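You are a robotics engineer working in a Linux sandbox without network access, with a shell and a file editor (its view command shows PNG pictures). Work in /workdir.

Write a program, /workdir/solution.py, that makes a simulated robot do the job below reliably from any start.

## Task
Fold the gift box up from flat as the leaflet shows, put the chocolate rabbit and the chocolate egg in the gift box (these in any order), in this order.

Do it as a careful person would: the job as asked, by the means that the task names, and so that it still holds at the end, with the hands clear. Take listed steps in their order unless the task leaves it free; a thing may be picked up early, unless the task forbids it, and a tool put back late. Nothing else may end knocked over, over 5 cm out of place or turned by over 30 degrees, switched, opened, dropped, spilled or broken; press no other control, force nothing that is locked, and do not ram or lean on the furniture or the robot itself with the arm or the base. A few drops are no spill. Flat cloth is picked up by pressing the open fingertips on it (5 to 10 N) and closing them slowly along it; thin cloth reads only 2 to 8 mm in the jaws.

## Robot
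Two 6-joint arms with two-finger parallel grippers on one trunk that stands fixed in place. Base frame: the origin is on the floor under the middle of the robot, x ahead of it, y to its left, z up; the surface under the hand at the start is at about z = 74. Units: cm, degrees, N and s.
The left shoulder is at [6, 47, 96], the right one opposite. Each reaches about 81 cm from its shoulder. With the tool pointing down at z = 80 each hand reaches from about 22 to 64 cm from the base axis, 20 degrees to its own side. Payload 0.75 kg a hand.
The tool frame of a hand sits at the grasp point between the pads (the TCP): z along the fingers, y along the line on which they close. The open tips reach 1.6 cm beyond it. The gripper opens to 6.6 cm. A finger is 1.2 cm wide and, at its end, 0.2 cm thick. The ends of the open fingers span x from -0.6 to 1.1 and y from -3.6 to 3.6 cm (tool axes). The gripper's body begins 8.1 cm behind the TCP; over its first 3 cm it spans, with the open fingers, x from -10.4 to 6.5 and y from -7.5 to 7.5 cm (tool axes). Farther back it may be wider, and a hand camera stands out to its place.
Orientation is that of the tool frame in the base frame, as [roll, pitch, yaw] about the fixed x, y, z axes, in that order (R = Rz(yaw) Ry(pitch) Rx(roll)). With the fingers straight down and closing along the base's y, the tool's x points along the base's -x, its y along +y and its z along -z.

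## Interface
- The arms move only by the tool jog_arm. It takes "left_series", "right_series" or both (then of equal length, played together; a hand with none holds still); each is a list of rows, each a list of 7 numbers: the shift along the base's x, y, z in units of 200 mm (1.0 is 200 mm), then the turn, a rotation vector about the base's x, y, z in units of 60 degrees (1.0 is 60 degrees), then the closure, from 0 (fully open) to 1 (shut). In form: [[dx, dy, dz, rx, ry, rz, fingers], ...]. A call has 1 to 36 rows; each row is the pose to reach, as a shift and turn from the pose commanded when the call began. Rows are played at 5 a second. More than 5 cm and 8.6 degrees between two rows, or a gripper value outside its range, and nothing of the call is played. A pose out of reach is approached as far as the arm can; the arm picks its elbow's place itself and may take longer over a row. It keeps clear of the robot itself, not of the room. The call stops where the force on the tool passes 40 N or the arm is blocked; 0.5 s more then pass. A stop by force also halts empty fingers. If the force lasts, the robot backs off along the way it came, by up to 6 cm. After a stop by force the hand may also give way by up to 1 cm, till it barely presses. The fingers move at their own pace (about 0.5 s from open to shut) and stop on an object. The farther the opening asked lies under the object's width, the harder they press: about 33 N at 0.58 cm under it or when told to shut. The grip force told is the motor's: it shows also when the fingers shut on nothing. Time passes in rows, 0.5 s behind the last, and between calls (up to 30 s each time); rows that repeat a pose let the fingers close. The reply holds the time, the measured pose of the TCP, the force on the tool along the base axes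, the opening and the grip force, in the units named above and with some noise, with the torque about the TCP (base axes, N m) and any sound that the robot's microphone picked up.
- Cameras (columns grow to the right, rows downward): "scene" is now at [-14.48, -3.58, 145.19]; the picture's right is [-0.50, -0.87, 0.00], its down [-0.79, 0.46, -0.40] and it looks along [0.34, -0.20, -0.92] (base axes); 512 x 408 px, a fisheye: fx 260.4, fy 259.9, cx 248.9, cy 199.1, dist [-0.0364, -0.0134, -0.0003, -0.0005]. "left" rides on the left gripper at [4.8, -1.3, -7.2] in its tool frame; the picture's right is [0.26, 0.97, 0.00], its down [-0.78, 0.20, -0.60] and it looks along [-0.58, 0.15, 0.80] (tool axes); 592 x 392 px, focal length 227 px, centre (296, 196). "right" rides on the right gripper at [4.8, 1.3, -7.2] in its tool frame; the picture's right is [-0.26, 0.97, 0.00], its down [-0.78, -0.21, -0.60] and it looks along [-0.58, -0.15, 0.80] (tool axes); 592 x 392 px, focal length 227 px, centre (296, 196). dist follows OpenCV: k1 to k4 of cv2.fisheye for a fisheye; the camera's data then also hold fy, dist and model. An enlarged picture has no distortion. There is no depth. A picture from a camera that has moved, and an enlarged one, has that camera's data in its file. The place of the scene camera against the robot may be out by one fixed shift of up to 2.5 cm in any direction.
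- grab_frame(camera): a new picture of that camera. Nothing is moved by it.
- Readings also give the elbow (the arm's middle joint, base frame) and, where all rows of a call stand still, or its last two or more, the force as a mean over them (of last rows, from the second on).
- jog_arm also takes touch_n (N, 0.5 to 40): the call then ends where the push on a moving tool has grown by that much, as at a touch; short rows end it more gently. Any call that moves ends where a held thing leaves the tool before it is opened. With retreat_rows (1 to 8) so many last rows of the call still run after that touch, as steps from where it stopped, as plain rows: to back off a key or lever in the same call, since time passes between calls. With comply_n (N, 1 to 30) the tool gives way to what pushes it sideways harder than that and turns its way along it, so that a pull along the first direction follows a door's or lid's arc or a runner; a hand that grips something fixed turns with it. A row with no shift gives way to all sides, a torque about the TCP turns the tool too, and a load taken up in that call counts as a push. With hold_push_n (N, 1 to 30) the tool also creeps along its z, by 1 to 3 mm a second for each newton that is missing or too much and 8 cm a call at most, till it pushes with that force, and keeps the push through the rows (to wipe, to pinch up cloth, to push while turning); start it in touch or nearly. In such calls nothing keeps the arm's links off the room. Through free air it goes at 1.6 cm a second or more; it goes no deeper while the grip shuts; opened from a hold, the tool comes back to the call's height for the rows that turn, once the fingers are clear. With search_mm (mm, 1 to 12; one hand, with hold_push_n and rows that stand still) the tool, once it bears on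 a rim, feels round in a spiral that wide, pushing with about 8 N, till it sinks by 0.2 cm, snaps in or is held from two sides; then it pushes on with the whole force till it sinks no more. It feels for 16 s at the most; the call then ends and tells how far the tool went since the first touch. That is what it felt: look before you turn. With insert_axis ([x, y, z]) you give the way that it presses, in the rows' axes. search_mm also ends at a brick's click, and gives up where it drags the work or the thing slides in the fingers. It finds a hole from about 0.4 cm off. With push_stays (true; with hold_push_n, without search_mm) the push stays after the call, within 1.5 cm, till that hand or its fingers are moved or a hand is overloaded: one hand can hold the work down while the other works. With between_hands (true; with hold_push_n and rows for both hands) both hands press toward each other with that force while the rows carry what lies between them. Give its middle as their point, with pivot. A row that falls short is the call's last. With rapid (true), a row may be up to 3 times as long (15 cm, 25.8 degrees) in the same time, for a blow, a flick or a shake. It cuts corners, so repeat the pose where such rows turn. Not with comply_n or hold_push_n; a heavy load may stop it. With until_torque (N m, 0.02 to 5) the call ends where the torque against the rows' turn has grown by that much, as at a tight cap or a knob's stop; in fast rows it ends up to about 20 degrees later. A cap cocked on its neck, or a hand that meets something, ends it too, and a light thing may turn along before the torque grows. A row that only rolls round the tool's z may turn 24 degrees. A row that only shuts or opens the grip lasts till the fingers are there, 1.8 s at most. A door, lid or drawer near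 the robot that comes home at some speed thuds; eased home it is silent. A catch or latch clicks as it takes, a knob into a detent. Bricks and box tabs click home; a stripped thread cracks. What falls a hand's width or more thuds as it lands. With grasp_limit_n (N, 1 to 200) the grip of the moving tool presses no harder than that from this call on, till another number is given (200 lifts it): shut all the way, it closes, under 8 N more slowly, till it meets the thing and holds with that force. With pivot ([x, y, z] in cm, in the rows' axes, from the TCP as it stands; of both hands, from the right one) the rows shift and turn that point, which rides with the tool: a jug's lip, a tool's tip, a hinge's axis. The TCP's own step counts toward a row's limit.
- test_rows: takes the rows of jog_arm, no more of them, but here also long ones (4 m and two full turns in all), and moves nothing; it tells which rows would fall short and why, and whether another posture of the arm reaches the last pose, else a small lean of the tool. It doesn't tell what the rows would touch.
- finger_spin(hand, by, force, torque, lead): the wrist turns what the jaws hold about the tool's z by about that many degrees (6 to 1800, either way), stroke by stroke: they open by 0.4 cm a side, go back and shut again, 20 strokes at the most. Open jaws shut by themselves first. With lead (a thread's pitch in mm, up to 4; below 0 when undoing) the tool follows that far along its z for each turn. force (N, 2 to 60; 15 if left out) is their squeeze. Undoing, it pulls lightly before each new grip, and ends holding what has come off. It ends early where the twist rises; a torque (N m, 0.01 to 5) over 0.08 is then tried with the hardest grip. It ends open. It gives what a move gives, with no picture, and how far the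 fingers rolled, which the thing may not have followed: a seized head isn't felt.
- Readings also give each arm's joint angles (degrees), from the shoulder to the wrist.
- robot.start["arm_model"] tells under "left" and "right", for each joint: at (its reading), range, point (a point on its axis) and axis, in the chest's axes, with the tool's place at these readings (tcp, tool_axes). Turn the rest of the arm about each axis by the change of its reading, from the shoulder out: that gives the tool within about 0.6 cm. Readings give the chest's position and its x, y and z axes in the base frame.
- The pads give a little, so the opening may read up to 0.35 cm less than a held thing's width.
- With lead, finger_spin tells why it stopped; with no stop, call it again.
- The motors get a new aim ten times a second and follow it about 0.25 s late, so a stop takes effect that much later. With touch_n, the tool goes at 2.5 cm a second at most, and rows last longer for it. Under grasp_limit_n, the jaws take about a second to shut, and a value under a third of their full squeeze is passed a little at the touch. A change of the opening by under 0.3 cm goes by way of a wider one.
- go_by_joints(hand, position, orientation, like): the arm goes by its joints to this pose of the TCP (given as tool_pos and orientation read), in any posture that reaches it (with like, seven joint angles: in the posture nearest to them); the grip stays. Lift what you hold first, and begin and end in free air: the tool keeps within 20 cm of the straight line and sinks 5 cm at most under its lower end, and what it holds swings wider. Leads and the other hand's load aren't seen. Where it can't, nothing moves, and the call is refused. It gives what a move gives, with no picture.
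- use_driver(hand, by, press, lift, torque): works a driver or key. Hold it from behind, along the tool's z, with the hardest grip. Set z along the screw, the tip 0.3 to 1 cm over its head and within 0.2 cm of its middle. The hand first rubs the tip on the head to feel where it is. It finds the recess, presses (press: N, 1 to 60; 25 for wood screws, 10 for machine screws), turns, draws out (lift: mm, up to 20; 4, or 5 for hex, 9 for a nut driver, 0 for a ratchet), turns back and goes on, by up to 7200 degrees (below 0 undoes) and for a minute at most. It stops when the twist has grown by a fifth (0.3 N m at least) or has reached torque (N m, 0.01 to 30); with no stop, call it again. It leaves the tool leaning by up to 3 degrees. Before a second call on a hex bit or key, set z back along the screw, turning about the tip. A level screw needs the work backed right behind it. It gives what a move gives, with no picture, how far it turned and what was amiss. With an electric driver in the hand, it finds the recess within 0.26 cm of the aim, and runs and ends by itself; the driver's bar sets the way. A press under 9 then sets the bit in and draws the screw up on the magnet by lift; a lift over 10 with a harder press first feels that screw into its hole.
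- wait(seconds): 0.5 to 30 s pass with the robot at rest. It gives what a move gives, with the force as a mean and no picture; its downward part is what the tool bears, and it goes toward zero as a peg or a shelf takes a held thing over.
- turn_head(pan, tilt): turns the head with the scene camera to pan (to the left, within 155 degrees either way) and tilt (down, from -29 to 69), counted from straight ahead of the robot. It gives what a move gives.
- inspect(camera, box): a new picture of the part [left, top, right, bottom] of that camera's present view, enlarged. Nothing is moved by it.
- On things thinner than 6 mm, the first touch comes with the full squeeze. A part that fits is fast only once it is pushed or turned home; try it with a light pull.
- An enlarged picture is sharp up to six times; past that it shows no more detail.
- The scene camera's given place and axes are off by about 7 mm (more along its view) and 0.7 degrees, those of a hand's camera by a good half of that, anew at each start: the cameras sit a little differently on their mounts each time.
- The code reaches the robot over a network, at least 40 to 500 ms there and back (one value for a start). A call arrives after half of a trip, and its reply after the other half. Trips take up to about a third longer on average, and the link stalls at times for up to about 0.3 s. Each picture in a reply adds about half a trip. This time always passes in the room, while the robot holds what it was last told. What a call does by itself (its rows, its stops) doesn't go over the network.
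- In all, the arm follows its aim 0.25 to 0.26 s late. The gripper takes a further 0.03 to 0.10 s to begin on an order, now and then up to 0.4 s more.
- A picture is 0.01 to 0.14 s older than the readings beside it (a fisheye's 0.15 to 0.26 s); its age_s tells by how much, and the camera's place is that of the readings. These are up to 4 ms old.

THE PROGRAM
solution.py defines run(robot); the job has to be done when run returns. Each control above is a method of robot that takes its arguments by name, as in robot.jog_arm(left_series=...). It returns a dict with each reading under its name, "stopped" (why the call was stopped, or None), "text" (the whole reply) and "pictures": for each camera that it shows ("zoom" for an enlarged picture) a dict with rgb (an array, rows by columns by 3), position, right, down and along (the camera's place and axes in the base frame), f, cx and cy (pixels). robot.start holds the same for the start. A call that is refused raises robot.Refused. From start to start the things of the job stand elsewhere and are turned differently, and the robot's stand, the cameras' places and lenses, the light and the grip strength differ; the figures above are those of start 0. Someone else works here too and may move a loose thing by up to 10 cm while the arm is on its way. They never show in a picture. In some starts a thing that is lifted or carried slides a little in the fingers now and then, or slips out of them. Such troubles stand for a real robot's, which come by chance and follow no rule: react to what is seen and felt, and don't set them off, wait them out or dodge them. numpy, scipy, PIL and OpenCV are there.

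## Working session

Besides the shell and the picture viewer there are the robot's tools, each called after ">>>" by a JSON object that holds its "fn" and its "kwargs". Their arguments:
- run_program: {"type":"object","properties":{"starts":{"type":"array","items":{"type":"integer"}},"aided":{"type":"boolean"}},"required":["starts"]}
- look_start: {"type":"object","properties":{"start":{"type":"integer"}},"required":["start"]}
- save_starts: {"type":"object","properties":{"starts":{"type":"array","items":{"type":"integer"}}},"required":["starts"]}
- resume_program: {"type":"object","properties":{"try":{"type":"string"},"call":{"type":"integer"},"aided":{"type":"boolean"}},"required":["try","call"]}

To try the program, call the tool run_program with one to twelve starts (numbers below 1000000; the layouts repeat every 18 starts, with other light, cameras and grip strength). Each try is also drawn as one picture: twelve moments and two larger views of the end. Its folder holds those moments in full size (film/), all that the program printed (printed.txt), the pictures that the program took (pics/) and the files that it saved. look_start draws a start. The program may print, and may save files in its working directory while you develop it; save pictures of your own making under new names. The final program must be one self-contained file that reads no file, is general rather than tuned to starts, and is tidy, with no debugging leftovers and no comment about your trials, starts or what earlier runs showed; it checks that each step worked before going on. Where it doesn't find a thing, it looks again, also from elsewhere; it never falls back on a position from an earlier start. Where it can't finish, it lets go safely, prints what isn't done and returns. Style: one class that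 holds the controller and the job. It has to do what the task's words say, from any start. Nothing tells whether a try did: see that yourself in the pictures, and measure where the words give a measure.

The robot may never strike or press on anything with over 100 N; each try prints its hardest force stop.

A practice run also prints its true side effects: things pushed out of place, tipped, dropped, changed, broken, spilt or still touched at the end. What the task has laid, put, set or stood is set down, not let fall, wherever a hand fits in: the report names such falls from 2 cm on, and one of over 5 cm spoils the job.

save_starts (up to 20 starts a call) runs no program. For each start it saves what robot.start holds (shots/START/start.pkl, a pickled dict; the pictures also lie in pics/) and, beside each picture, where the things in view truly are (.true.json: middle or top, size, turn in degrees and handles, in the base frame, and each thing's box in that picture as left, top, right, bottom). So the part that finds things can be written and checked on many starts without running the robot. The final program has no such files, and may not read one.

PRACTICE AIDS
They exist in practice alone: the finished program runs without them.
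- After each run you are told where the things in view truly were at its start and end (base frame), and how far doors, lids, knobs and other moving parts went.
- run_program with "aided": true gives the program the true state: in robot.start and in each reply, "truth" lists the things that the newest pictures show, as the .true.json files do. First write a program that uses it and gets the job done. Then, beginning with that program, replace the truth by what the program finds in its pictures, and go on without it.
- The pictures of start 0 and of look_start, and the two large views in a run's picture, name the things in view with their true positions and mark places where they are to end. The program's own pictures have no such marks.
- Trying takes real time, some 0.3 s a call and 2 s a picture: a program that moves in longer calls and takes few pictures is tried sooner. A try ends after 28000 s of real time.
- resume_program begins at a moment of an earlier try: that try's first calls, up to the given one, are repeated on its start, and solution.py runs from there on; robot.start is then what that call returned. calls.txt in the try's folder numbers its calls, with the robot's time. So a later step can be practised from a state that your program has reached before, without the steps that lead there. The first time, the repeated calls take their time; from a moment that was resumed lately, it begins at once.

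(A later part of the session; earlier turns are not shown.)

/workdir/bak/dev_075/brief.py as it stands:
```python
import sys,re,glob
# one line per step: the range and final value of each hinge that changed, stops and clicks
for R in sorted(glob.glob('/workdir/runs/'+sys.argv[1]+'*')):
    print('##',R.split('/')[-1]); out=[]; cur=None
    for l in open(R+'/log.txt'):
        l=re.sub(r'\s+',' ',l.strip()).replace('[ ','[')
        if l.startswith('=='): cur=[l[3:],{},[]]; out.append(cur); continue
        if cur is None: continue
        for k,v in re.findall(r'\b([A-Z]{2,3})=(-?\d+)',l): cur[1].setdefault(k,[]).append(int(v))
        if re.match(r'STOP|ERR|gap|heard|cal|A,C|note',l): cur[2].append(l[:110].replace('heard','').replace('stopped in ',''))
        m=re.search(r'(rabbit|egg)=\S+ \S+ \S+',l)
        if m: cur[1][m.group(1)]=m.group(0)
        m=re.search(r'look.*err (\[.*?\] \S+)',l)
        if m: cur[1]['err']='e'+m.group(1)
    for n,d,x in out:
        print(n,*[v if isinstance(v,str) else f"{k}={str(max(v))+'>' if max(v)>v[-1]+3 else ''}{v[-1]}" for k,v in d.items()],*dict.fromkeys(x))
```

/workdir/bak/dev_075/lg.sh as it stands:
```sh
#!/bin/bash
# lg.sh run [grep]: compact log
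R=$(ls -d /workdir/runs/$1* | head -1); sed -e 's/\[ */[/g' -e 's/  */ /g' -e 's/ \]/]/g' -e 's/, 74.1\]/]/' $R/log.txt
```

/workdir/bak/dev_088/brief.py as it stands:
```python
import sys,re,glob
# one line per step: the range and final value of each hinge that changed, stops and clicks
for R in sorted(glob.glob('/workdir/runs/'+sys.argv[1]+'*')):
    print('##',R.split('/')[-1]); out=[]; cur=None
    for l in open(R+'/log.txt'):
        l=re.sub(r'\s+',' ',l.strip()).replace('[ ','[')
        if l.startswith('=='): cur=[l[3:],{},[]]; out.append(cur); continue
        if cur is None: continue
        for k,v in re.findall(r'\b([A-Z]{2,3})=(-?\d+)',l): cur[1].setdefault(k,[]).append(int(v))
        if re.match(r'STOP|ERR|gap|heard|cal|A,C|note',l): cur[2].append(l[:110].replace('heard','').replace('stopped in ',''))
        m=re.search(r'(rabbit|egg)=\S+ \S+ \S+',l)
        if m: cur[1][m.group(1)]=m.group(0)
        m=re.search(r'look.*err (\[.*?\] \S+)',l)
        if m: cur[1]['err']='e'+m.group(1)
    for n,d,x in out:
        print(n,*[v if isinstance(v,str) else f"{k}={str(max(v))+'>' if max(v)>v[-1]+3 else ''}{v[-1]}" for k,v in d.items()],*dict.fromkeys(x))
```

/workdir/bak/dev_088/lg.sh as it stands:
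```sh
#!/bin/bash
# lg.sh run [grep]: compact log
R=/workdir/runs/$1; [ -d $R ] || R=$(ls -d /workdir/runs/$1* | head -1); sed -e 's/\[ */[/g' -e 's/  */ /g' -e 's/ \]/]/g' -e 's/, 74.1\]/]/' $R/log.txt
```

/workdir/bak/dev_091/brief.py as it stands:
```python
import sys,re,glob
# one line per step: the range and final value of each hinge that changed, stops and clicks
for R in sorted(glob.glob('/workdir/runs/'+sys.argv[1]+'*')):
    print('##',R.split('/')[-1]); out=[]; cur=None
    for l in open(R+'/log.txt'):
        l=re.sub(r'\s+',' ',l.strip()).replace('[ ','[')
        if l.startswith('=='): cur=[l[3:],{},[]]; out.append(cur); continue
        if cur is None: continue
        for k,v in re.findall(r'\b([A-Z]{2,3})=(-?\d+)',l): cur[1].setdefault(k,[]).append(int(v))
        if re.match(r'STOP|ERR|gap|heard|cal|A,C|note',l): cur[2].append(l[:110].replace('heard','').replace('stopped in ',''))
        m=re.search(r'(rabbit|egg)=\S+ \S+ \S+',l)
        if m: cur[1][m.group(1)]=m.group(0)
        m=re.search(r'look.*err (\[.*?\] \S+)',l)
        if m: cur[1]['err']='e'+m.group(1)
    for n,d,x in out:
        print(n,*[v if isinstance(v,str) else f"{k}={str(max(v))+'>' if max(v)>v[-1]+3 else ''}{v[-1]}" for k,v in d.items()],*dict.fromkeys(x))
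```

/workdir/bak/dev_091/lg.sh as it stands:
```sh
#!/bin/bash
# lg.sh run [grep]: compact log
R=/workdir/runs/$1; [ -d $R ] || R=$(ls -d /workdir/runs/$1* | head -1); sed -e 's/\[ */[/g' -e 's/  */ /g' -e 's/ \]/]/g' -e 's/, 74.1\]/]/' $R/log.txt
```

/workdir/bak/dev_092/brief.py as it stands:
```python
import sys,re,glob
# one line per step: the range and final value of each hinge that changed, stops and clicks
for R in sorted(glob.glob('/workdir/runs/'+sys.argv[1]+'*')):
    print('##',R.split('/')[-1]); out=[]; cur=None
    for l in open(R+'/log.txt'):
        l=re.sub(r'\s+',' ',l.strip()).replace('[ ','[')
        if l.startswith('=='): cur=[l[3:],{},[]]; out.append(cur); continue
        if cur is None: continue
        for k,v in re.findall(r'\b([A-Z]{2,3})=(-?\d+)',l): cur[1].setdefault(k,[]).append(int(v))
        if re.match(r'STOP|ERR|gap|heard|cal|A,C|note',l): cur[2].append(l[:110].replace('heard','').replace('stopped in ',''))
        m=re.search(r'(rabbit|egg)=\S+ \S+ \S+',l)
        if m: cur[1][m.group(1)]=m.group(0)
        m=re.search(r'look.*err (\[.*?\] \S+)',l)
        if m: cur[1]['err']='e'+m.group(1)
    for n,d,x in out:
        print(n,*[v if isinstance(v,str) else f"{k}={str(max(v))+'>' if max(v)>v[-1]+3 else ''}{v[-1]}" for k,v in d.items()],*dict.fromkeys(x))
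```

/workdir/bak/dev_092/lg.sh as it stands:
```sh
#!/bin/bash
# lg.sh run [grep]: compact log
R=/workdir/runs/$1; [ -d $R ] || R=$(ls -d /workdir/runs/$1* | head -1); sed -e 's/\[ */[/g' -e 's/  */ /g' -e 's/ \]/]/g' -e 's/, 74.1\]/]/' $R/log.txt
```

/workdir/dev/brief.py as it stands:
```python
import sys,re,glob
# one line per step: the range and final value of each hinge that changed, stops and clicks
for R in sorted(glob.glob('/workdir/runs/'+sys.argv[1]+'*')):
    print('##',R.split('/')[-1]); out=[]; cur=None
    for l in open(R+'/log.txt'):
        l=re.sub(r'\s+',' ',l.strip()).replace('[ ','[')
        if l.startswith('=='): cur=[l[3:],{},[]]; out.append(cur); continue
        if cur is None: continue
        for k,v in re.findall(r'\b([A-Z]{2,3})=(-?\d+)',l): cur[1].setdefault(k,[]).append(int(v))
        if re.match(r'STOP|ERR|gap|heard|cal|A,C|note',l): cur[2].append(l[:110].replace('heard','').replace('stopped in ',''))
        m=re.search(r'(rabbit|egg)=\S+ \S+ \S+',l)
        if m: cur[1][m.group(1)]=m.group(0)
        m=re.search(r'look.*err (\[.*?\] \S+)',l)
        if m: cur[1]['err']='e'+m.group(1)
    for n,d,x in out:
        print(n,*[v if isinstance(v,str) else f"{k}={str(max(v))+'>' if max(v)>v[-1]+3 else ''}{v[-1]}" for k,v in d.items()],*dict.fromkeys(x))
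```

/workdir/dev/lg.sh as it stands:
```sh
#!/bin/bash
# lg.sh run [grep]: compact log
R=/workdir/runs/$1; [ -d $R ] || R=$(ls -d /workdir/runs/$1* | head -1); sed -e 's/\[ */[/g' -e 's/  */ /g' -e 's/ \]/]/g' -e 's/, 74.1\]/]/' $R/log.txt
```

```bash
cd /workdir; for s in 73 75 79 86 89; do python3 dev/brief.py 092_start$s | cut -c1-210; done
```

```text
## 092_start73
survey[] #0 egg=[33.3, -31.7, 75.5]71,0 e[0.9 1. ] -0.3
calibrate[] #7 e[0.2 0.2] -0.3
park['rabbit'] #33
pick['rabbit'] #35 rabbit=[38.7, 41.3, 79.9]29,1
put['rabbit', 0] #44 rabbit=[38.2, 41.2, 77.9]29,0 e[0.2 0.3] -0.3
drag[0] #53 e[0.2 0.2] -0.3
drag[0] #64 e[0.2 0.3] 0.2
crease[1] #75 BW=35>11 FW=5>1 LOW=2 ROW=2 e[0.2 0.2] -0.1
drag[0] #98 LOW=0 ROW=0 STOP row 3 (right hand): the force on the tool passed its limit at 40 N (the readings are from afte ERR drag row 3 (right hand): the force on the tool passed its limit at 40 N (the readi
back_off[] #105 e[0.2 0.3] -0.2
crease[-1] #118 ERR crease a hand fell short of its pose
back_off[] #130 e[0.2 0.2] -0.5
drag[0] #141 e[0.2 0.2] -0.3
crease[-1] #152 BW=29>15 FW=31>9 ROW=2 LOW=2 e[0.3 0.3] 0.1
raise_wall[-1] #176 BW=144>88 LOW=0 LBE=-17 RBE=-17 e[0.2 0.3] -0.3
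drag[0] #201 ROW=0 e[0.2 0.3] -0.4
raise_wall[1] #212 FW=143>89 LFE=-20 RFE=-20 e[0.2 0.2] 0.1
drag[1, 0] #237 e[0.2 0.3] -0.2
fold_ears[1, 30] #248 RFE=60>31 FW=87 RBE=69>37 BW=94>88 e[0.2 0.3] -0.2
bend_flap[1] #273 BW=92>88 RIW=16>4 RWT=62>38 ROW=2 e[0.2 0.3] -0.4
fold_ears[-1, 30] #298 LFE=67>35 LBE=65>34 e[0.2 0.3] -0.5
bend_flap[-1] #323 BW=89 LIW=14>1 LOW=1 LWT=73>45 e[0.2 0.3] -0.6
fold_ears[1, 90] #348 RFE=168>76 FW=84>77 RBE=160>92 BW=87>76 e[0.2 0.3] -0.6
fold_ears[-1, 90] #379 LFE=166>75 FW=80>72 LBE=159>90 BW=77 e[0.2 0.2] -0.4
right_walls[-1] #411 BW=89 FW=85 LBE=108>90 LFE=114>95 e[0.2 0.3] -0.5
curl_flap[1] #433 RWT=151>91 RIW=10>4 ROW=6>0 RFE=95 RBE=98>92 e[0.2 0.2] -0.5
lift_end[1] #464 RIW=1 RWT=89>78 ROW=44>20
roll_end[1] #470 ROW=89 RBE=90 RWT=98 RIW=60 FW=87 RFE=90 STOP row 3 (left hand): the held thing left the tool; the commanded pose is now the measured one
latch[1] #483 RIW=109>94 RWT=84 e[0.2 0.3] -0.7 : click, click
curl_flap[-1] #494 LWT=155>94 LIW=6>2 LOW=4>0 LBE=99>90 LFE=99>94 e[0.2 0.3] -0.6
lift_end[-1] #525 LWT=89>78 LIW=0 LOW=42>18
roll_end[-1] #531 LOW=89 LWT=99>91 LIW=71 LFE=90 STOP row 6 (right hand): the held thing left the tool; the commanded pose is now the measured one
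latch[-1] #544 LIW=108>95 LWT=83 e[0.2 0.2] -0.0 : click, click
stow['egg'] #557
pick['egg'] #557 egg=[36.1, -3.4, 82.3]90,1
put['egg'] #568 egg=[36.0, -3.2, 75.9]90,1
stow['rabbit'] #579
pick['rabbit'] #579 rabbit=[36.7, 4.4, 84.9]-7,1
put['rabbit'] #590 rabbit=[36.5, 4.6, 78.2]-7,0
## 092_start75
survey[] #0 egg=[36.2, -21.5, 75.5]-137,0 e[-0. -0.7] -0.3
calibrate[] #8 e[-0.2 0.1] -0.2
park['egg'] #34
pick['egg'] #36 egg=[36.6, -29.0, 77.3]-137,2
put['egg', 0] #45 egg=[36.1, -29.3, 75.5]-138,0 e[-0.2 0.1] -0.2
drag[0] #54 e[-0.1 0.3] -0.8
crease[1] #65 BW=5>1 FW=34>10 ROW=2 LOW=2 e[-0.1 0.2] -0.1
drag[0] #88 LOW=0 ROW=0 e[-0. 0.3] -0.4
crease[-1] #102 BW=32>10 FW=26>14 LOW=2 e[-0. 0.2] -0.3
raise_wall[-1] #126 FW=142>86 LFE=-11 RFE=-11 e[-0.1 0.2] -0.5 gap -0.3
drag[0] #151 LOW=0 e[-0.1 0.2] -0.0
raise_wall[1] #162 BW=142>87 LBE=-13 RBE=-13 e[-0. 0.2] -0.4
drag[1, 0] #187 e[-0.1 0.3] -0.5
fold_ears[1, 30] #198 LBE=65>33 LFE=66>33 FW=84 e[-0.2 0.2] -0.6
bend_flap[1] #223 FW=91>86 LIW=15>3 LOW=2 LWT=65>39 e[-0.2 0.2] -0.0
fold_ears[-1, 30] #248 RBE=68>35 RFE=73>38 FW=90>86 e[-0.2 0.2] -0.1
bend_flap[-1] #273 FW=90>86 RIW=14>1 ROW=3 RWT=72>43 e[-0.1 0.2] -0.6
fold_ears[1, 90] #298 ROW=1 LOW=1 LBE=163>71 BW=85>74 LFE=162>89 FW=79>74 e[-0.1 0.2] -0.6
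fold_ears[-1, 90] #330 BW=76 RBE=168>73 RFE=161>89 FW=75 e[-0.1 0.2] -0.6
right_walls[-1] #362 FW=91>86 BW=86 RBE=113>93 RFE=108>89 e[-0.2 0.2] -0.6
curl_flap[1] #384 LIW=8>3 LOW=6>0 LWT=153>92 LBE=99>89 LFE=99>89 e[-0.1 0.3] -0.7
lift_end[1] #415 LWT=86>77 LIW=-1 LOW=39>17
roll_end[1] #421 LOW=89 LIW=73 LWT=100>89 STOP row 3 (left hand): the held thing left the tool; the commanded pose is now the measured one
latch[1] #434 LIW=109>95 LWT=83 e[-0.1 0.3] -0.7 : click, click
curl_flap[-1] #445 RWT=150>90 RIW=7>2 ROW=7>0 RBE=93 RFE=95>89 e[-0.2 0.3] -0.7
lift_end[-1] #476 ROW=43>19 RWT=75
roll_end[-1] #482 ROW=89 RFE=96>90 RBE=96>91 RWT=97 RIW=61
latch[-1] #494 RIW=75>61 RWT=98 ERR latch a hand fell short of its pose
back_off[] #499 RIW=56>38 RBE=88 RFE=87 ROW=52 RWT=77 e[-0.2 0.2] -0.7
roll_end[-1] #518 RFE=99>89 ROW=88 RBE=99>89 RWT=98>87 RIW=77
latch[-1] #528 RIW=109>95 ROW=90 RWT=83 e[-0.1 0.3] -0.6 : click, click
stow['egg'] #541
pick['egg'] #541 egg=[37.0, -1.9, 82.5]-86,0
put['egg'] #552 egg=[36.5, -2.1, 75.8]-86,0
stow['rabbit'] #563
pick['rabbit'] #563 rabbit=[35.5, 6.1, 84.3]1,7
put['rabbit'] #574 rabbit=[35.3, 5.8, 78.2]3,0
## 092_start79
survey[] #0 egg=[36.0, -30.3, 75.5]-23,0 e[1.4 -1.2] -1.0
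calibrate[] #6 e[0.2 -0.2] -0.9
park['rabbit'] #32
pick['rabbit'] #34 rabbit=[36.8, 41.3, 80.1]90,1
put['rabbit', 0] #43 rabbit=[36.3, 41.4, 77.9]90,0 e[0.2 -0.2] -0.9
drag[0] #52 e[0.2 -0.2] -0.9
crease[1] #63 BW=5>1 FW=34>10 ROW=2 LOW=2 e[0.2 -0.2] -1.0
drag[] #86 LOW=0 ROW=0 STOP row 3 (right hand): the force on the tool passed its limit at 40 N (the readings are from afte ERR drag row 3 (right hand): the force on the tool passed its limit at 40 N (the readin
back_off[] #93 e[0.2 -0.2] -0.2
drag[] #103 e[0.3 -0.2] -1.0
crease[-1] #117 BW=31>9 FW=22>14 LOW=2 ROW=2 e[0.2 -0.2] -0.2
raise_wall[-1] #141 FW=141>86 LFE=-9 RFE=-9 e[0.1 -0.2] -0.9
drag[0] #166 LOW=0 ROW=0 e[0.2 -0.1] -0.8
raise_wall[1] #177 BW=144>92 LBE=-20>-32 RBE=-20>-32 e[0.1 -0.2] -0.3
drag[1, 0] #202 e[0.2 -0.2] -0.9
fold_ears[1, 30] #213 LBE=59>29 LFE=71>36 FW=85 e[0.1 -0.2] -0.9
bend_flap[1] #238 FW=86 BW=89 LIW=13>1 LOW=1 LWT=61>37 e[0.2 -0.2] -0.4
fold_ears[-1, 30] #263 RBE=64>33 RFE=71>37 FW=90>86 BW=87 e[0.1 -0.2] -0.4
bend_flap[-1] #288 FW=90>86 e[0.2 -0.2] -0.6
bend_flap[-1] #313 FW=90>86 ROW=1 RFE=54>36 RIW=14>1 RWT=71>43 e[0.2 -0.2] -1.0
drag[1, 0] #338 e[0.1 -0.2] -0.7
fold_ears[1, 90] #349 LBE=168>74 BW=82>75 LFE=163>90 FW=78>74 e[0.2 -0.2] -0.8
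fold_ears[-1, 90] #380 BW=79 RBE=162>71 RFE=163>90 FW=78>72 e[0.2 -0.2] -0.2
right_walls[-1] #412 FW=86 BW=90 RBE=109>90 RFE=109>90 e[0.1 -0.2] -0.2
curl_flap[1] #434 LWT=150>90 LIW=6>2 LOW=6>0 LBE=93 LFE=95>90 e[0.2 -0.2] -0.1
lift_end[1] #465 LIW=6>0 LWT=84>76 LOW=43>19
roll_end[1] #471 LOW=89 LWT=100>92 LIW=69 LBE=91
latch[1] #483 BW=88 LIW=108>93 LWT=86 LOW=90 e[0.1 -0.3] -0.1 : click, click
curl_flap[-1] #494 RWT=151>91 RIW=7>2 ROW=1 RBE=96>90 RFE=96>90 e[0.1 -0.2] -0.1
lift_end[-1] #525 RWT=87>77 ROW=43>19
roll_end[-1] #531 ROW=89 RWT=99 RIW=61 STOP row 6 (right hand): the held thing left the tool; the commanded pose is now the measured one
latch[-1] #544 RIW=111>97 RWT=87>81 e[0.2 -0.2] -0.9 : click, click
stow['egg'] #563
pick['egg'] #563 egg=[37.0, -3.0, 82.6]-88,4
put['egg'] #574 egg=[36.8, -2.9, 75.8]-87,0
stow['rabbit'] #585
pick['rabbit'] #585 rabbit=[37.3, 6.8, 84.6]175,4
put['rabbit'] #596 rabbit=[37.0, 6.9, 78.2]174,0
## 092_start86
survey[] #0 egg=[37.5, -36.8, 75.5]-167,0 e[1. 0.9] 0.4
calibrate[] #8 e[0.2 -0. ] 0.4
park['rabbit'] #34
pick['rabbit'] #36 rabbit=[37.3, 41.1, 79.6]76,2
put['rabbit', 0] #45 rabbit=[36.9, 41.1, 77.9]76,2 e[0.2 -0. ] 0.4
drag[0] #54 e[0.2 -0.1] 0.7
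crease[1] #65 BW=32>9 FW=5>1 LOW=2 ROW=2 e[0.1 -0.1] 0.6
drag[0] #88 LOW=0 ROW=0 e[0.2 -0. ] 0.8
crease[-1] #102 BW=21>13 FW=32>10 ROW=2 LOW=2 e[0.1 -0.1] 0.6
raise_wall[-1] #126 BW=145>88 LBE=-16 RBE=-16 e[0.1 -0.1] 0.9
drag[0] #151 LOW=0 ROW=0 e[0.1 -0.1] 1.2
raise_wall[1] #162 FW=144>89 LFE=-19 RFE=-19 e[0.2 -0.1] 0.7
drag[1, 0] #187 e[0.1 -0.1] 0.5
fold_ears[1, 30] #198 RFE=62>32 FW=86 RBE=64>33 BW=94>88 e[0.2 -0. ] 0.2
bend_flap[1] #223 BW=88 RIW=18>6 ROW=2 RWT=61>36 e[0.1 -0.1] 1.0
fold_ears[-1, 30] #248 LFE=68>36 LBE=71>37 BW=92>87 e[0.1 -0.1] 1.1
bend_flap[-1] #273 ROW=1 BW=89 LIW=14>1 LOW=5>1 LWT=63>39 e[0.1 -0. ] 1.2
fold_ears[1, 90] #298 RFE=164>74 FW=78 BW=89>75 RBE=166>94 e[0.2 -0.1] 0.2
fold_ears[-1, 90] #330 LFE=165>74 FW=76>72 LBE=164>92 BW=77 e[0.2 -0. ] 1.2
right_walls[-1] #362 BW=88 FW=88 LBE=110>92 LFE=112>93 e[0.2 -0.1] 1.1
curl_flap[1] #384 RWT=149>90 RIW=12>6 ROW=8>0 RFE=98>93 RBE=98>94 e[0.1 -0.1] 1.1
lift_end[1] #415 RWT=88>73 RIW=3 ROW=47>22
roll_end[1] #421 ROW=89 RFE=94>90 RIW=61 RWT=99 RBE=90 STOP row 5 (left hand): the held thing left the tool; the commanded pose is now the measured one
latch[1] #434 RIW=70>62 RWT=97 STOP row 2 (right hand): the force on the tool passed its limit at 40 N (the readings are from afte ERR latch row 2 (right hand): the force on the tool passed its limit at 40 N (t
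back_off[] #445 RIW=51>37 RBE=88 RFE=88 ROW=52 RWT=79 e[0.1 -0.1] 1.2
roll_end[1] #464 ROW=89 RBE=90 RFE=91 RIW=72 RWT=98>90 STOP row 6 (left hand): the held thing left the tool; the commanded pose is now the measured one
latch[1] #475 RIW=109>95 ROW=90 RWT=82 e[0.1 -0.1] 0.5 : click, click
curl_flap[-1] #486 LWT=156>94 LIW=2 LOW=8>0 LBE=100>92 LFE=100>93 e[0.1 -0.1] 0.4
lift_end[-1] #517 LIW=0 LOW=42>19 LWT=84
roll_end[-1] #523 LOW=17 STOP row 5 (right hand): the force on the tool passed its limit at 40 N (the readings are from afte ERR roll_end row 5 (right hand): the force on the tool passed its limit at 40 N (the 
back_off[] #526 e[0.1 -0.1] 0.3
roll_end[-1] #545 LOW=89 RWT=84 LWT=98 LIW=61 LFE=91 LBE=90 STOP row 3 (right hand): the held thing left the tool; the commanded pose is now the measured one
latch[-1] #558 LIW=109>97 LWT=97>81 e[0.1 -0.1] 0.6 : click, click
stow['egg'] #583
pick['egg'] #583 egg=[35.4, -2.7, 82.3]-98,1
put['egg'] #594 egg=[35.2, -2.4, 75.9]-100,2
stow['rabbit'] #605
pick['rabbit'] #605 rabbit=[37.0, 4.0, 84.8]-14,3
put['rabbit'] #616 rabbit=[36.5, 4.3, 78.2]-14,1
## 092_start89
survey[] #0 egg=[33.7, -41.1, 75.5]172,0 e[-1.5 2.5] 0.5
calibrate[] #8 e[-0. -0.1] 0.5
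park['rabbit'] #34
pick['rabbit'] #36 rabbit=[40.0, 41.1, 79.5]8,1
put['rabbit', 0] #45 rabbit=[39.7, 41.0, 77.9]8,0 e[-0. -0.1] 0.5
drag[] #54 e[0. -0.1] 0.5
crease[1] #65 BW=5>1 FW=34>10 LOW=2 ROW=2 e[0. -0.1] 0.7
drag[] #88 LOW=0 ROW=0 e[-0.1 -0.1] -0.0
crease[-1] #102 BW=32>10 FW=25>14 LOW=2 ROW=2 e[-0.1 -0.1] -0.1
raise_wall[-1] #125 FW=146>90 LFE=-2>-24 RFE=-2>-24 ROW=0 e[-0.1 -0.1] 0.6
drag[] #150 LOW=0 e[-0. -0.1] 0.5
raise_wall[1] #161 BW=144>88 LBE=-2>-19 RBE=-2>-19 e[-0. -0.1] 0.3
drag[1, 0] #186 e[-0. -0.1] 0.2
fold_ears[1, 30] #197 LBE=66>34 LFE=64>33 e[-0. -0.1] 0.1
bend_flap[1] #222 FW=91 LIW=14>1 LOW=2 LWT=66>39 e[-0. -0.1] -0.1
fold_ears[-1, 30] #247 RBE=65>34 RFE=70>37 FW=89 e[-0. -0.1] -0.1
bend_flap[-1] #272 FW=91 RIW=12>1 ROW=2 RWT=69>43 LOW=1 e[0. -0.1] 0.8
fold_ears[1, 90] #297 LBE=165>75 BW=87>73 LFE=166>94 FW=88>75 e[-0.1 -0.1] 0.7
fold_ears[-1, 90] #328 BW=77>72 RBE=167>75 RFE=160>90 FW=82>78 ROW=1 e[-0. -0.1] -0.0
right_walls[-1] #359 FW=90 BW=83 RBE=111>94 RFE=113>90 e[-0. -0.1] -0.0
curl_flap[1] #381 LWT=151>91 LIW=7>2 LOW=5>0 LBE=94 LFE=94 e[0. -0.1] -0.0
lift_end[1] #412 LIW=4>0 LWT=86>76 LOW=43>19
roll_end[1] #418 LOW=89 LFE=100>90 LIW=61 LWT=98 BW=86 LBE=90 STOP row 6 (left hand): the held thing left the tool; the commanded pose is now the measured one
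latch[1] #431 LIW=68>60 LWT=98 ERR latch a hand fell short of its pose
back_off[] #436 LIW=53>35 LBE=88 LOW=52 LWT=79 e[-0. -0.] 0.6
roll_end[1] #455 LOW=88 LBE=98>89 LFE=98>89 LIW=69 LWT=98>92
latch[1] #465 LIW=108>97 LWT=81 LOW=90 FW=88 e[-0.1 -0.1] 0.5 : click, click
curl_flap[-1] #482 RWT=153>92 RIW=6>2 ROW=6>0 RBE=94 RFE=98>90 e[0. -0.] 0.5
lift_end[-1] #513 RIW=-1 ROW=44>20 RWT=80
roll_end[-1] #519 ROW=90 RFE=94>90 RWT=99 RIW=59 RBE=90
latch[-1] #531 RIW=108 ROW=89 RWT=86>71 e[-0.1 -0.1] 0.2
roll_end[-1] #563 RIW=107
latch[-1] #573 RWT=82 RIW=97 LWT=83 e[-0.1 -0.1] 0.6 : click, click
stow['egg'] #586
pick['egg'] #586 egg=[36.4, -2.7, 82.7]92,2
put['egg'] #597 egg=[36.1, -2.8, 75.8]92,1
stow['rabbit'] #608
pick['rabbit'] #608 rabbit=[36.2, 4.9, 84.9]1,1
put['rabbit'] #619 rabbit=[35.9, 5.1, 78.2]1,0
```

```bash
cd /workdir; f(){ dev/lg.sh $1 | awk -v a=$2 -v b=$3 '{if(match($0,/#[0-9]+/)){n=substr($0,RSTART+1,RLENGTH-1)+0}} n>=a&&n<=b' | cut -c1-200; }; echo 75; f 092_start75 482 500; echo 89; f 092_start89 418 437; echo 86;  f 092_start86 421 445
```

```text
75
#482 r[-0. 13.2 4.4] e[-0. -0.1 0.2] F19 w5.3 ROW=19
== roll_end[-1] #482
#483 r[0. 13.2 4.] e[0. 0. -0.] F5 w6.6
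#484 r[0. 12.8 2.6] e[0. -0.1 0.] F12 w6.6
#485 r[-0.2 9.8 3.7] e[-0.2 -0. 0.2] F10 w6.6 ROW=42
#486 r[0. 7.7 5.8] e[0. -0. -0.2] F11 w6.6 ROW=84
#487 r[-0.2 7.1 6.] e[-0.2 0.4 -0.2] F24 w6.6 box=[36.0, 1.4]-87,0 RFE=92 ROW=91
#488 r[-0.1 7.9 4.8] e[-0.1 -0. -0.] F18 w3.3 RBE=96 RFE=96 RWT=80
#489 r[0.1 7.5 4.6] e[0.1 -0.2 -0.] F20 w3.3 RBE=93 RFE=92 RWT=91
#490 r[0.2 7.4 4.1] e[0.2 -0.3 0.] F21 w3.3 RIW=8 RWT=98
#491 r[0.1 7.4 3.2] e[0.1 -0.3 0.2] F10 w3.3 RIW=23 RWT=100
#492 r[0.2 7.5 1.9] e[0.2 -0.2 -0.1] F7 w3.4 RBE=91 RFE=90 RIW=40
#493 r[0.1 7.9 1.7] e[0.1 -0.2 0.1] F19 w2.6 RIW=54
#494 r[0.1 8.1 1.7] e[0.1 -0.4 0.2] F14 w2.1 RIW=61 ROW=89 RWT=97
== latch[-1] #494
#495 r[0.2 8.3 1.7] e[0.2 -0.7 0.2] F26 w1.9 RIW=75 RWT=88
#496 r[0.2 8.3 1.7] e[0.2 -0.7 0.6] F24 w1.9
#497 r[0.2 8.3 1.6] e[0.2 -0.7 0.8] F18 w1.9
#498 r[0.2 8.3 1.3] e[0.2 -0.7 0.7] F13 w2.0
 right hand out of reach, approached as far as the arm can: row 1 (row 1: the arm can't take that pose from this posture; short by 0.0 cm and 3.0 degrees)
#499 r[0.2 8.2 1.3] e[0. 0. 0.] F1 w2.6 RIW=61 RWT=98
ERR latch a hand fell short of its pose
== back_off[] #499
#500 r[0.3 8.3 0.5] e[0.2 0.1 -0.9] F22 w4.2 RIW=56
89
#418 l[0.1 13.4 4.3] e[0.1 0.1 0.1] F18 w5.3 LOW=19
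== roll_end[1] #418
#419 l[0.1 13.1 4.1] e[0.1 -0.1 0.] F5 w6.6
#420 l[0. 12.8 2.6] e[0. -0.1 0.1] F14 w6.6
#421 l[0.1 9.6 3.6] e[0.1 -0.2 0.1] F11 w6.6 LOW=34
#422 l[0.1 7.6 5.8] e[0.1 -0.1 -0.1] F13 w6.6 LOW=77
#423 l[0.2 6.7 6.2] e[0.2 -0.1 0.] F18 w6.6 LOW=91
#424 l[0.2 7.7 5.] e[0.2 -0.2 0.1] F14 w3.4 box=[36.1, 0.6]-91,0 LFE=100
#425 l[0.1 7.4 4.7] e[0.1 -0.3 0.1] F20 w3.4 LFE=95 LIW=2 LWT=88
#426 l[0.2 7.4 4.2] e[0.2 -0.3 0.1] F20 w3.4 BW=86 LIW=8 LWT=98
#427 l[0.1 7.4 3.3] e[0.1 -0.3 0.3] F11 w3.4 LFE=93 LIW=22 LWT=100
#428 l[-0.2 7.6 1.7] e[-0.2 -0.1 -0.3] F6 w3.4 LBE=90 LFE=91 LIW=44
 STOP stopped in row 6 (left hand): the held thing left the tool; the commanded pose is now the measured one
#430 l[-0.1 7.9 1.3] e[-0.1 -0.2 -0.3] F21 w2.6 LIW=56
#431 l[-0.2 8. 1.4] e[-0.2 -0.5 -0.1] F28 w2.3 LFE=90 LIW=61 LOW=89 LWT=98
== latch[1] #431
#432 l[-0.5 8.2 1.5] e[-0.5 -0.8 -0.] F24 w2.2 LIW=66 LWT=94
#433 l[-0.5 8.3 1.4] e[-0.5 -0.7 0.3] F21 w2.2 LIW=68
#434 l[-0.5 8.3 1.4] e[-0.5 -0.7 0.6] F18 w2.1
#435 l[-0.4 8.2 1.2] e[-0.4 -0.7 0.6] F15 w2.3 LWT=92
 left hand out of reach, approached as far as the arm can: row 1 (row 1: the arm can't take that pose from this posture; short by 0.0 cm and 3.0 degrees)
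#436 l[-0.5 8.2 1.2] e[0. 0. 0.] F3 w2.6 LIW=60 LWT=98
ERR latch a hand fell short of its pose
== back_off[] #436
#437 l[-0.6 8.2 0.4] e[-0.2 -0. -0.8] F21 w4.1 LIW=53
86
#421 l[0.2 13.4 4.2] e[0.2 0.1 0.1] F16 w5.3 ROW=22 RWT=73
== roll_end[1] #421
#422 l[0.2 13.2 4.1] e[0.2 0. 0.1] F5 w6.6
#423 l[0.2 12.8 2.6] e[0.2 -0.1 0.1] F11 w6.6
#424 l[-0. 9.8 3.8] e[-0. 0. 0.3] F11 w6.6 ROW=30
#425 l[-0.1 7.6 5.9] e[-0.1 -0.1 -0.1] F11 w6.6 ROW=73
#426 l[-0. 6.6 6.1] e[-0. -0.1 -0.] F15 w6.6 ROW=89
#427 l[-0.1 7.7 4.9] e[-0.1 -0.2 -0.] F17 w3.4 RFE=94 RIW=5 ROW=91 RWT=80
#428 l[-0.2 7.6 4.5] e[-0.2 -0.1 -0.1] F23 w3.4 RWT=90
#429 l[-0.2 7.7 3.8] e[-0.2 -0. -0.3] F21 w3.4 RIW=12 RWT=99
#430 l[-0. 7.8 3.1] e[-0. 0.1 0.1] F12 w3.4 RIW=24
#431 l[-0.2 7.8 1.8] e[-0.2 0.1 -0.2] F9 w3.3 RFE=92 RIW=41
 STOP stopped in row 5 (left hand): the held thing left the tool; the commanded pose is now the measured one
#433 l[0. 8.2 1.4] e[0. 0.1 -0.2] F16 w2.4 box=[36.1, 0.5]85,0 RBE=90 RFE=90 RIW=56
#434 l[0. 8.3 1.4] e[0. -0.2 -0.1] F23 w2.2 RIW=61 ROW=89
== latch[1] #434
#435 l[-0.2 8.4 1.4] e[-0.2 -0.5 -0.1] F28 w2.2 RIW=62 RWT=97
#436 l[-0.2 8.4 1.4] e[-0.2 -0.5 0.3] F17 w2.2
#437 l[-0.2 8.4 1.3] e[-0.2 -0.5 0.5] F19 w2.3
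#438 l[-0.2 8.4 1.2] e[-0.2 -0.6 0.6] F14 w2.3
#439 l[-0.3 8.6 0.6] e[-0.3 -0.4 -0.] F9 w2.7 box=[35.9, 0.8]86,0 RIW=60
#440 l[-0.2 8.4 1.5] e[-0.2 -0.1 -0.] F19 w2.6 RIW=55 RWT=98
#441 l[-0. 8.7 1.5] e[-0. -0.3 0.] F21 w2.0 RIW=70 RWT=92
#442 l[-0. 8.7 1.4] e[-0. -0.3 0.3] F22 w2.0
#443 l[0. 8.6 1.1] e[0. -0.4 0.3] F18 w2.2
#444 l[0. 8.6 0.9] e[0. -0.3 0.3] F12 w2.3
 STOP stopped in row 2 (right hand): the force on the tool passed its limit at 40 N (the readings are from after the stop); the commanded pose is now the me
#445 l[-0. 8.7 0.5] e[0. 0. 0.] F2 w2.6 box=[36.0, 1.2]85,0 RIW=62 RWT=97
ERR latch stopped in row 2 (right hand): the force on the tool passed its limit at 40 N (the readings are from after the stop); the commanded pose is now the measured one
== back_off[] #445
```

```bash
cd /workdir; f(){ dev/lg.sh $1 | awk -v a=$2 -v b=$3 '{if(match($0,/#[0-9]+/)){n=substr($0,RSTART+1,RLENGTH-1)+0}} n>=a&&n<=b' | cut -c1-200; }; echo 73; f 092_start73 97 130; echo 79; f 092_start79 86 93; echo 86;  f 092_start86 517 526
```

```text
73
#97 l[0. 20.9 14.3] e[0.1 -0. 0.3] F15 w6.5 r[-3.7 20.8 14.4] e[-0.2 -0.1 0.4] F11 w0.0
#98 look [34.6 4.1] -4.1 scale 1.000 err [0.2 0.2] -0.1 
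 folds w1 w11 e0 e0 f0 f0 e0 e15 e15 e0
== drag[0] #98
#99 l[0. 11.9 7.2] e[0. 0.2 -0.1] F7 w0.0 r[0.2 11.5 7.6] e[0.2 -0.2 0.3] F9 w0.0
#100 l[-0.2 11.8 1.2] e[-0.2 0.1 -0.3] F8 w0.0 r[0.2 11.5 1.6] e[0.2 -0.2 0.1] F6 w0.0
#101 glance [-0. -0.] err [0.2 0.2] 
#102 l[-0.4 11.9 0.2] e[-0.5 0.2 -0.1] F17 w0.0 r[0.1 11.6 0.4] e[0.1 -0.1 0.1] F10 w0.0 LOW=0 ROW=-0
#103 l[-0.4 11.9 0.2] e[-0.4 0.2 -0.1] F16 w0.0 r[0. 11.6 0.3] e[0. -0.1 0.] F12 w0.0
#104 l[-0.4 11.9 0.4] e[-0.4 0.2 -0.] F22 w0.0 r[-0. 11.6 0.4] e[0. -0.1 0.] F16 w0.0
 STOP stopped in row 3 (right hand): the force on the tool passed its limit at 40 N (the readings are from after the stop); the commanded pose is now the me
#105 l[0.2 11.8 0.4] e[0. 0. 0.] F11 w0.0 r[-1.1 11.4 0.4] e[0. 0. 0.] F19 w0.0 box=[35.4, 3.7]88,0
ERR drag stopped in row 3 (right hand): the force on the tool passed its limit at 40 N (the readings are from after the stop); the commanded pose is now the measured one
== back_off[] #105
#106 l[0.3 11.5 0.7] e[0. -0.4 0.3] F13 w1.4
#107 l[-0.2 11.9 9.8] e[-0.4 0.1 -0.2] F6 w1.5
#108 r[-0.9 11.2 0.7] e[0.2 -0.2 0.3] F5 w1.4 box=[35.2, 3.3, 74.2]87,0
#109 r[-0.7 11.6 9.9] e[0.5 0.2 -0.1] F9 w1.5
#110 l[-0.1 12. 9.7] e[-0.4 0.2 -0.3] F14 w3.0
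#111 l[0. 12. 9.9] e[-0.2 0.2 -0.1] F8 w3.0
#112 r[-0.7 11.7 9.5] e[0.4 0.3 -0.5] F18 w3.0
#113 r[-0.9 11.4 9.7] e[0.2 -0. -0.3] F10 w3.0
#114 l[0.8 20.8 14.4] e[0.4 -0.1 0.4] F15 w3.0 r[-3.5 20.8 14.5] e[-0.2 -0.1 0.5] F17 w3.0
#115 look [35.4 3.4] -3.2 scale 1.000 err [0.2 0.3] -0.2 
 folds w1 w11 e0 e0 f0 f0 e0 e15 e15 e0
#116 l[0.2 21.6 14.5] e[0.3 -0.1 0.5] F10 w3.0 r[-2.1 20.2 14.3] e[0.1 -0.1 0.3] F16 w3.0
#117 look [35.4 3.4] -3.2 scale 1.001 err [0.2 0.3] -0.2 
 folds w2 w11 e0 e0 f0 f0 e0 e15 e15 e0
#118 egg r0 [32.8 -31.2] y340 m0.08 true [33.3, -31.7] 71.0
#118 rabbit r0 [38.5 41.2] y32 m0.12 true [38.2, 41.2] 29.0
== crease[-1] #118
#119 r[-0. 15.2 11.] e[-0. 0.2 -0.] F7 w6.6 l[0.2 11. 11.2] e[0.2 -0. 0.2] F14 w0.0
#120 glance [0. 0.] err [0.2 0.3] 
#121 r[11.7 0.9 1.7] e[-0.2 0.1 0.2] F17 w6.6
#122 l[7.2 0.8 1.6] e[-0.1 -0. 0.1] F6 w0.0
#123 l[7.3 0.8 0.6] e[-0. -0. 0.1] F20 w0.0
#124 l[7.4 0.7 0.6] e[0.1 -0.1 0.1] F10 w0.0
#125 l[7.4 0.7 0.5] e[0.1 -0.1 -0.] F21 w0.0
#126 l[7.4 0.7 0.5] e[0.1 -0.1 -0.] F17 w0.0
#127 glance none err [0.2 0.3] 
#128 r[11.7 0.8 0.6] e[-0.1 -0. 0.2] F17 w6.6
#129 r[11.7 0.8 0.3] e[-0.1 -0. 0.2] F16 w6.6
 right hand out of reach, approached as far as the arm can: row 3 (row 3: the arm would meet the robot's body; short by 0.3 cm and 0.0 degrees)
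#130 r[11.6 0.7 0.3] e[0. 0. 0.] F13 w6.6
ERR crease a hand fell short of its pose
== back_off[] #130
79
#86 look [35.2 4.2] -3.0 scale 1.001 err [0.2 -0.2] -1.0 
 folds w2 w11 e0 e0 f0 f0 e0 e15 e15 e0
== drag[] #86
#87 l[-0.1 11.6 7.3] e[-0.1 -0.1 -0.] F7 w0.0 r[0.1 11.7 7.3] e[0.1 0. -0.] F7 w0.0
#88 l[-0.4 11.8 1.3] e[-0.4 0.1 -0.2] F6 w0.0 r[0.2 11.7 1.4] e[0.2 0. -0.1] F6 w0.0
#89 glance [0. 0.] err [0.2 -0.1] 
#90 l[-0.5 11.8 0.1] e[-0.5 0.1 -0.2] F15 w0.0 r[0.3 11.8 0.4] e[0.3 0.1 0.1] F23 w0.0 LOW=-0 ROW=-0
#91 l[-0.5 11.8 0.1] e[-0.5 0.1 -0.2] F18 w0.0 r[0.1 11.7 0.4] e[0.1 -0. 0.1] F19 w0.0
#92 l[-0.5 11.8 0.3] e[-0.4 0.1 -0.] F27 w0.0 r[0.1 11.7 0.4] e[0.1 -0. -0.] F20 w0.0
 STOP stopped in row 3 (right hand): the force on the tool passed its limit at 40 N (the readings are from after the stop); the commanded pose is now the me
#93 l[-0.4 11.8 0.4] e[0. 0. 0.] F5 w0.0 r[-1.2 11.4 0.5] e[0. 0. 0.] F2 w0.0 box=[35.7, 4.5, 74.2]-90,0
ERR drag stopped in row 3 (right hand): the force on the tool passed its limit at 40 N (the readings are from after the stop); the commanded pose is now the measured one
== back_off[] #93
86
#517 glance [0. -0.1] err [0.1 -0.1] 
== lift_end[-1] #517
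#518 r[0.1 14.1 5.] e[0.1 -0.1 -0.] F8 w4.0
#519 r[0.2 14.2 2.2] e[0.2 0. 0.] F8 w4.0
#520 r[0.2 14.3 2.2] e[0.2 0.1 -0.] F9 w0.2 LIW=-3
#521 r[-0.3 12.3 5.6] e[-0.3 -0. 0.4] F28 w0.2 LIW=-6 LOW=42 LWT=73
#522 r[-0.2 13.4 4.3] e[-0.2 0.1 0.2] F18 w0.2 LOW=24 LWT=84
#523 r[-0.3 13.2 4.4] e[-0.3 -0.1 0.2] F18 w5.3 LIW=-0 LOW=19
== roll_end[-1] #523
#524 r[-0.1 13.1 3.9] e[-0.1 -0.1 -0.1] F6 w6.6
#525 r[-0.1 12.8 2.7] e[-0.1 -0.1 0.1] F21 w6.6 LOW=17
 STOP stopped in row 5 (right hand): the force on the tool passed its limit at 40 N (the readings are from after the stop); the commanded pose is now the me
#526 r[-0.6 11.2 2.6] e[0. 0. 0.] F14 w6.5
ERR roll_end stopped in row 5 (right hand): the force on the tool passed its limit at 40 N (the readings are from after the stop); the commanded pose is now the measured one
== back_off[] #526
```

```bash
cd /workdir; for r in runs/091* runs/092*; do dev/lg.sh $(basename $r) | grep -v STOP | grep -B1 -A1 "== latch" | grep -v "^--" | sed -e 's/box=[^ ]* [^ ]*//' -e 's/[LR][BF]E=[0-9]*//g' -e 's/[BF]W=[0-9]*//' -e 's/== latch//' -e 's/#[0-9]* *//' | paste - - - | sed -e 's/\t/ /g' -e 's/  */ /g' -e "s/^/${r##*start} /" ; done
```

```text
12 l[-0.1 8.1 1.6] e[-0.1 -0.4 0.1] F13 w2.0 RIW=70 RWT=91 [1] l[0. 8.7 1.8] e[0. -0.3 0.3] F11 w0.8 RIW=108 RWT=72
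12 r[0.2 8.2 1.7] e[0.2 -0.3 0.2] F25 w2.2 LIW=64 LOW=89 LWT=95 [-1] r[0.2 8.6 1.8] e[0.2 -0.4 0.3] F19 w1.3 LIW=99 LWT=73
13 l[-0.2 8.2 1.5] e[-0.2 -0.3 0.] F26 w2.2 LIW=62 LOW=89 LWT=97 [1] l[-0.3 8.3 1.7] e[-0.3 -0.6 0.2] F26 w2.1 LIW=64
13 r[0. 8.3 1.4] e[0. -0.2 -0.1] F20 w2.3 RIW=62 ROW=89 RWT=97 [-1] r[0.2 8.5 1.4] e[0.2 -0.5 -0.1] F24 w2.2 RIW=64 RWT=95
16 l[-0. 8.2 1.6] e[-0. -0.3 0.1] F21 w2.2 LIW=66 LOW=89 LWT=94 [1] l[-0.2 8.7 1.8] e[-0.2 -0.3 0.3] F17 w1.3 LIW=101 LWT=72
16 r[0.1 8. 1.8] e[0.1 -0.5 0.3] F23 w2.0 RIW=66 ROW=89 RWT=94 [-1] r[0.2 8.2 1.8] e[0.2 -0.8 0.3] F27 w1.8 RIW=79 RWT=85
16 r[0.3 8. 1.4] e[0.3 -0.5 -0.1] F23 w1.9 RIW=76 RWT=87 [-1] r[0.3 8.6 1.6] e[0.3 -0.4 0.1] F20 w0.8 RIW=109 ROW=90 RWT=72
2 l[0. 8. 1.8] e[0. -0.5 0.3] F26 w2.0 RIW=62 ROW=89 RWT=97 [1] l[-0.1 8.2 1.8] e[-0.1 -0.8 0.3] F30 w1.9 RIW=68 RWT=93
2 r[0.1 8.3 1.4] e[0.1 -0.2 -0.1] F22 w1.9 LIW=80 LOW=88 LWT=85 [-1] r[-0. 8.8 1.6] e[-0. -0.2 0.1] F21 w0.8 LIW=109 LWT=71
6 l[-0. 8.2 1.6] e[-0. -0.3 0.1] F22 w2.1 LIW=69 LOW=89 LWT=92 [1] l[-0. 8.7 1.9] e[-0. -0.2 0.4] F16 w0.8 LIW=108 LWT=72
6 r[0.1 8. 1.7] e[0.1 -0.5 0.2] F12 w2.1 RIW=63 RWT=96 [-1] r[0.1 8.6 2.] e[0.1 -0.4 0.5] F10 w0.8 RIW=109 RWT=72
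9 l[0. 8.2 1.5] e[0. -0.3 0.] F23 w2.3 RIW=60 ROW=89 [1] l[-0.3 8.4 1.6] e[-0.3 -0.5 0.1] F26 w2.2 RIW=66 RWT=94
9 r[-0.1 8.7 1.5] e[-0.1 0.2 -0.] F23 w2.2 LIW=61 LOW=89 [-1] r[0.1 8.8 1.5] e[0.1 -0.2 -0.] F27 w2.2 LIW=63 LWT=96
72 l[-0.2 8.2 1.5] e[-0.2 -0.3 0.] F14 w1.9 LIW=77 LOW=88 LWT=87 [1] l[-0.1 8.7 1.6] e[-0.1 -0.2 0.1] F19 w0.8 LIW=109 LWT=71
72 r[0.1 8.2 1.7] e[0.1 -0.3 0.2] F24 w2.0 RIW=67 ROW=89 RWT=94 [-1] r[0.1 8.3 1.7] e[0.1 -0.6 0.2] F24 w1.7 RIW=83 RWT=83
73 l[0. 8.3 1.7] e[0. -0.2 0.2] F22 w2.2 RIW=60 ROW=89 RWT=98 [1] l[0. 8.9 1.9] e[0. -0. 0.4] F10 w0.8 RIW=109 RWT=71
73 r[0.2 8.1 1.6] e[0.2 -0.4 0.1] F27 w2.1 LIW=71 LOW=89 LWT=91 [-1] r[0.2 8.7 1.8] e[0.2 -0.3 0.3] F20 w0.8 LIW=108 LWT=72
75 l[-0.1 8.3 1.4] e[-0.1 -0.2 -0.1] F24 w2.1 LIW=73 LWT=89 [1] l[-0.1 8.8 1.7] e[-0.1 -0.2 0.2] F21 w0.8 LIW=109 LWT=71
75 r[0.1 8.1 1.7] e[0.1 -0.4 0.2] F14 w2.1 RIW=61 ROW=89 RWT=97 [-1] r[0.2 8.3 1.7] e[0.2 -0.7 0.2] F26 w1.9 RIW=75 RWT=88
75 r[0.3 8.1 1.4] e[0.3 -0.4 -0.1] F24 w1.9 RIW=77 RWT=87 [-1] r[0.2 8.7 1.6] e[0.2 -0.3 0.1] F20 w0.8 RIW=109 ROW=90 RWT=71
76 l[-0. 8.1 1.5] e[-0. -0.4 0.] F23 w2.2 LIW=60 LOW=89 [1] l[-0.3 8.3 1.6] e[-0.3 -0.6 0.1] F28 w2.1 LIW=64 LWT=95
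76 r[0.2 8.1 1.5] e[0.2 -0.4 0.] F18 w2.1 RIW=63 ROW=89 RWT=96 [-1] r[0.3 8.4 1.6] e[0.3 -0.6 0.1] F10 w1.9 RIW=76 RWT=88
77 l[-0.1 8.3 1.3] e[-0.1 -0.2 -0.2] F25 w2.2 RIW=72 RWT=90 [1] l[-0.1 8.9 1.5] e[-0.1 -0.1 0.] F21 w0.9 RIW=109 RWT=70
77 r[0.2 7.8 1.7] e[0.2 -0.7 0.2] F28 w2.0 LIW=69 LWT=92 [-1] r[0.1 8.4 1.9] e[0.1 -0.6 0.4] F16 w0.8 LIW=109 LOW=90 LWT=72
79 l[-0.2 8.1 1.7] e[-0.2 -0.4 0.2] F13 w2.0 LIW=69 LOW=89 LWT=92 [1] l[-0.1 8.6 1.8] e[-0.1 -0.3 0.3] F16 w0.9 LIW=108 LWT=73
79 r[0.1 8.1 1.7] e[0.1 -0.4 0.2] F28 w2.1 RIW=61 ROW=89 [-1] r[0.2 8.3 1.8] e[0.2 -0.7 0.3] F29 w1.8 RIW=77 RWT=87
82 l[-0.1 8.2 1.4] e[-0.1 -0.3 -0.1] F23 w2.2 LIW=66 LOW=89 LWT=94 [1] l[-0.1 8.8 1.7] e[-0.1 -0.1 0.2] F14 w0.9 LIW=108 LWT=72
82 r[0.2 8.2 1.5] e[0.2 -0.3 -0.] F26 w2.2 RIW=66 ROW=89 RWT=94 [-1] r[0.2 8.8 1.7] e[0.2 -0.1 0.2] F9 w0.8 RIW=108 RWT=72
83 l[-0.2 8.1 1.6] e[-0.2 -0.4 0.1] F22 w2.2 RIW=61 RWT=98 [1] l[-0.3 8.3 1.6] e[-0.3 -0.7 0.1] F28 w2.2 RIW=63
83 r[0.1 8.3 1.3] e[0.1 -0.2 -0.2] F25 w2.3 LIW=61 LWT=98 [-1] r[0.3 8.4 1.4] e[0.3 -0.5 -0.1] F24 w2.2 LIW=63
86 l[0. 8.3 1.4] e[0. -0.2 -0.1] F23 w2.2 RIW=61 ROW=89 [1] l[-0.2 8.4 1.4] e[-0.2 -0.5 -0.1] F28 w2.2 RIW=62 RWT=97
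86 l[-0.2 8.4 1.3] e[-0.2 -0.1 -0.2] F22 w2.1 RIW=72 ROW=89 RWT=90 [1] l[-0.1 8.8 1.5] e[-0.1 -0.1 -0.] F16 w0.9 RIW=109 ROW=90 RWT=69
86 r[-0.1 8.3 1.5] e[-0.1 -0.2 0.] F24 w2.3 LIW=61 LOW=89 LWT=98 [-1] r[0.1 8.5 1.5] e[0.1 -0.4 0.] F28 w2.2 LIW=63
87 l[-0.2 8.3 1.3] e[-0.2 -0.2 -0.2] F27 w2.2 LIW=63 LWT=96 [1] l[-0.3 8.7 1.4] e[-0.3 -0.3 -0.1] F20 w1.5 LIW=93 LWT=76
87 r[0.3 8.2 1.5] e[0.3 -0.3 -0.] F26 w2.2 RIW=61 ROW=89 RWT=97 [-1] r[0.4 8.4 1.5] e[0.4 -0.5 0.] F23 w2.0 RIW=72 RWT=90
89 l[-0.2 8. 1.4] e[-0.2 -0.5 -0.1] F28 w2.3 LIW=61 LOW=89 LWT=98 [1] l[-0.5 8.2 1.5] e[-0.5 -0.8 -0.] F24 w2.2 LIW=66 LWT=94
89 l[-0.3 8.1 1.4] e[-0.3 -0.4 -0.1] F15 w2.1 LIW=69 LWT=92 [1] l[-0.5 8.4 1.4] e[-0.5 -0.6 -0.1] F28 w1.9 LIW=81 LWT=84
89 r[-0.3 8.3 1.9] e[-0.3 -0.2 0.4] F21 w2.1 RIW=59 [-1] r[-0.2 8.4 1.9] e[-0.2 -0.6 0.4] F25 w2.1 RIW=61 ROW=89
89 r[-0.1 8.6 1.5] e[-0.1 0.1 -0.] F25 w1.7 [-1] r[-0.1 9. 1.5] e[-0.1 0. -0.] F22 w0.9 RWT=72
```

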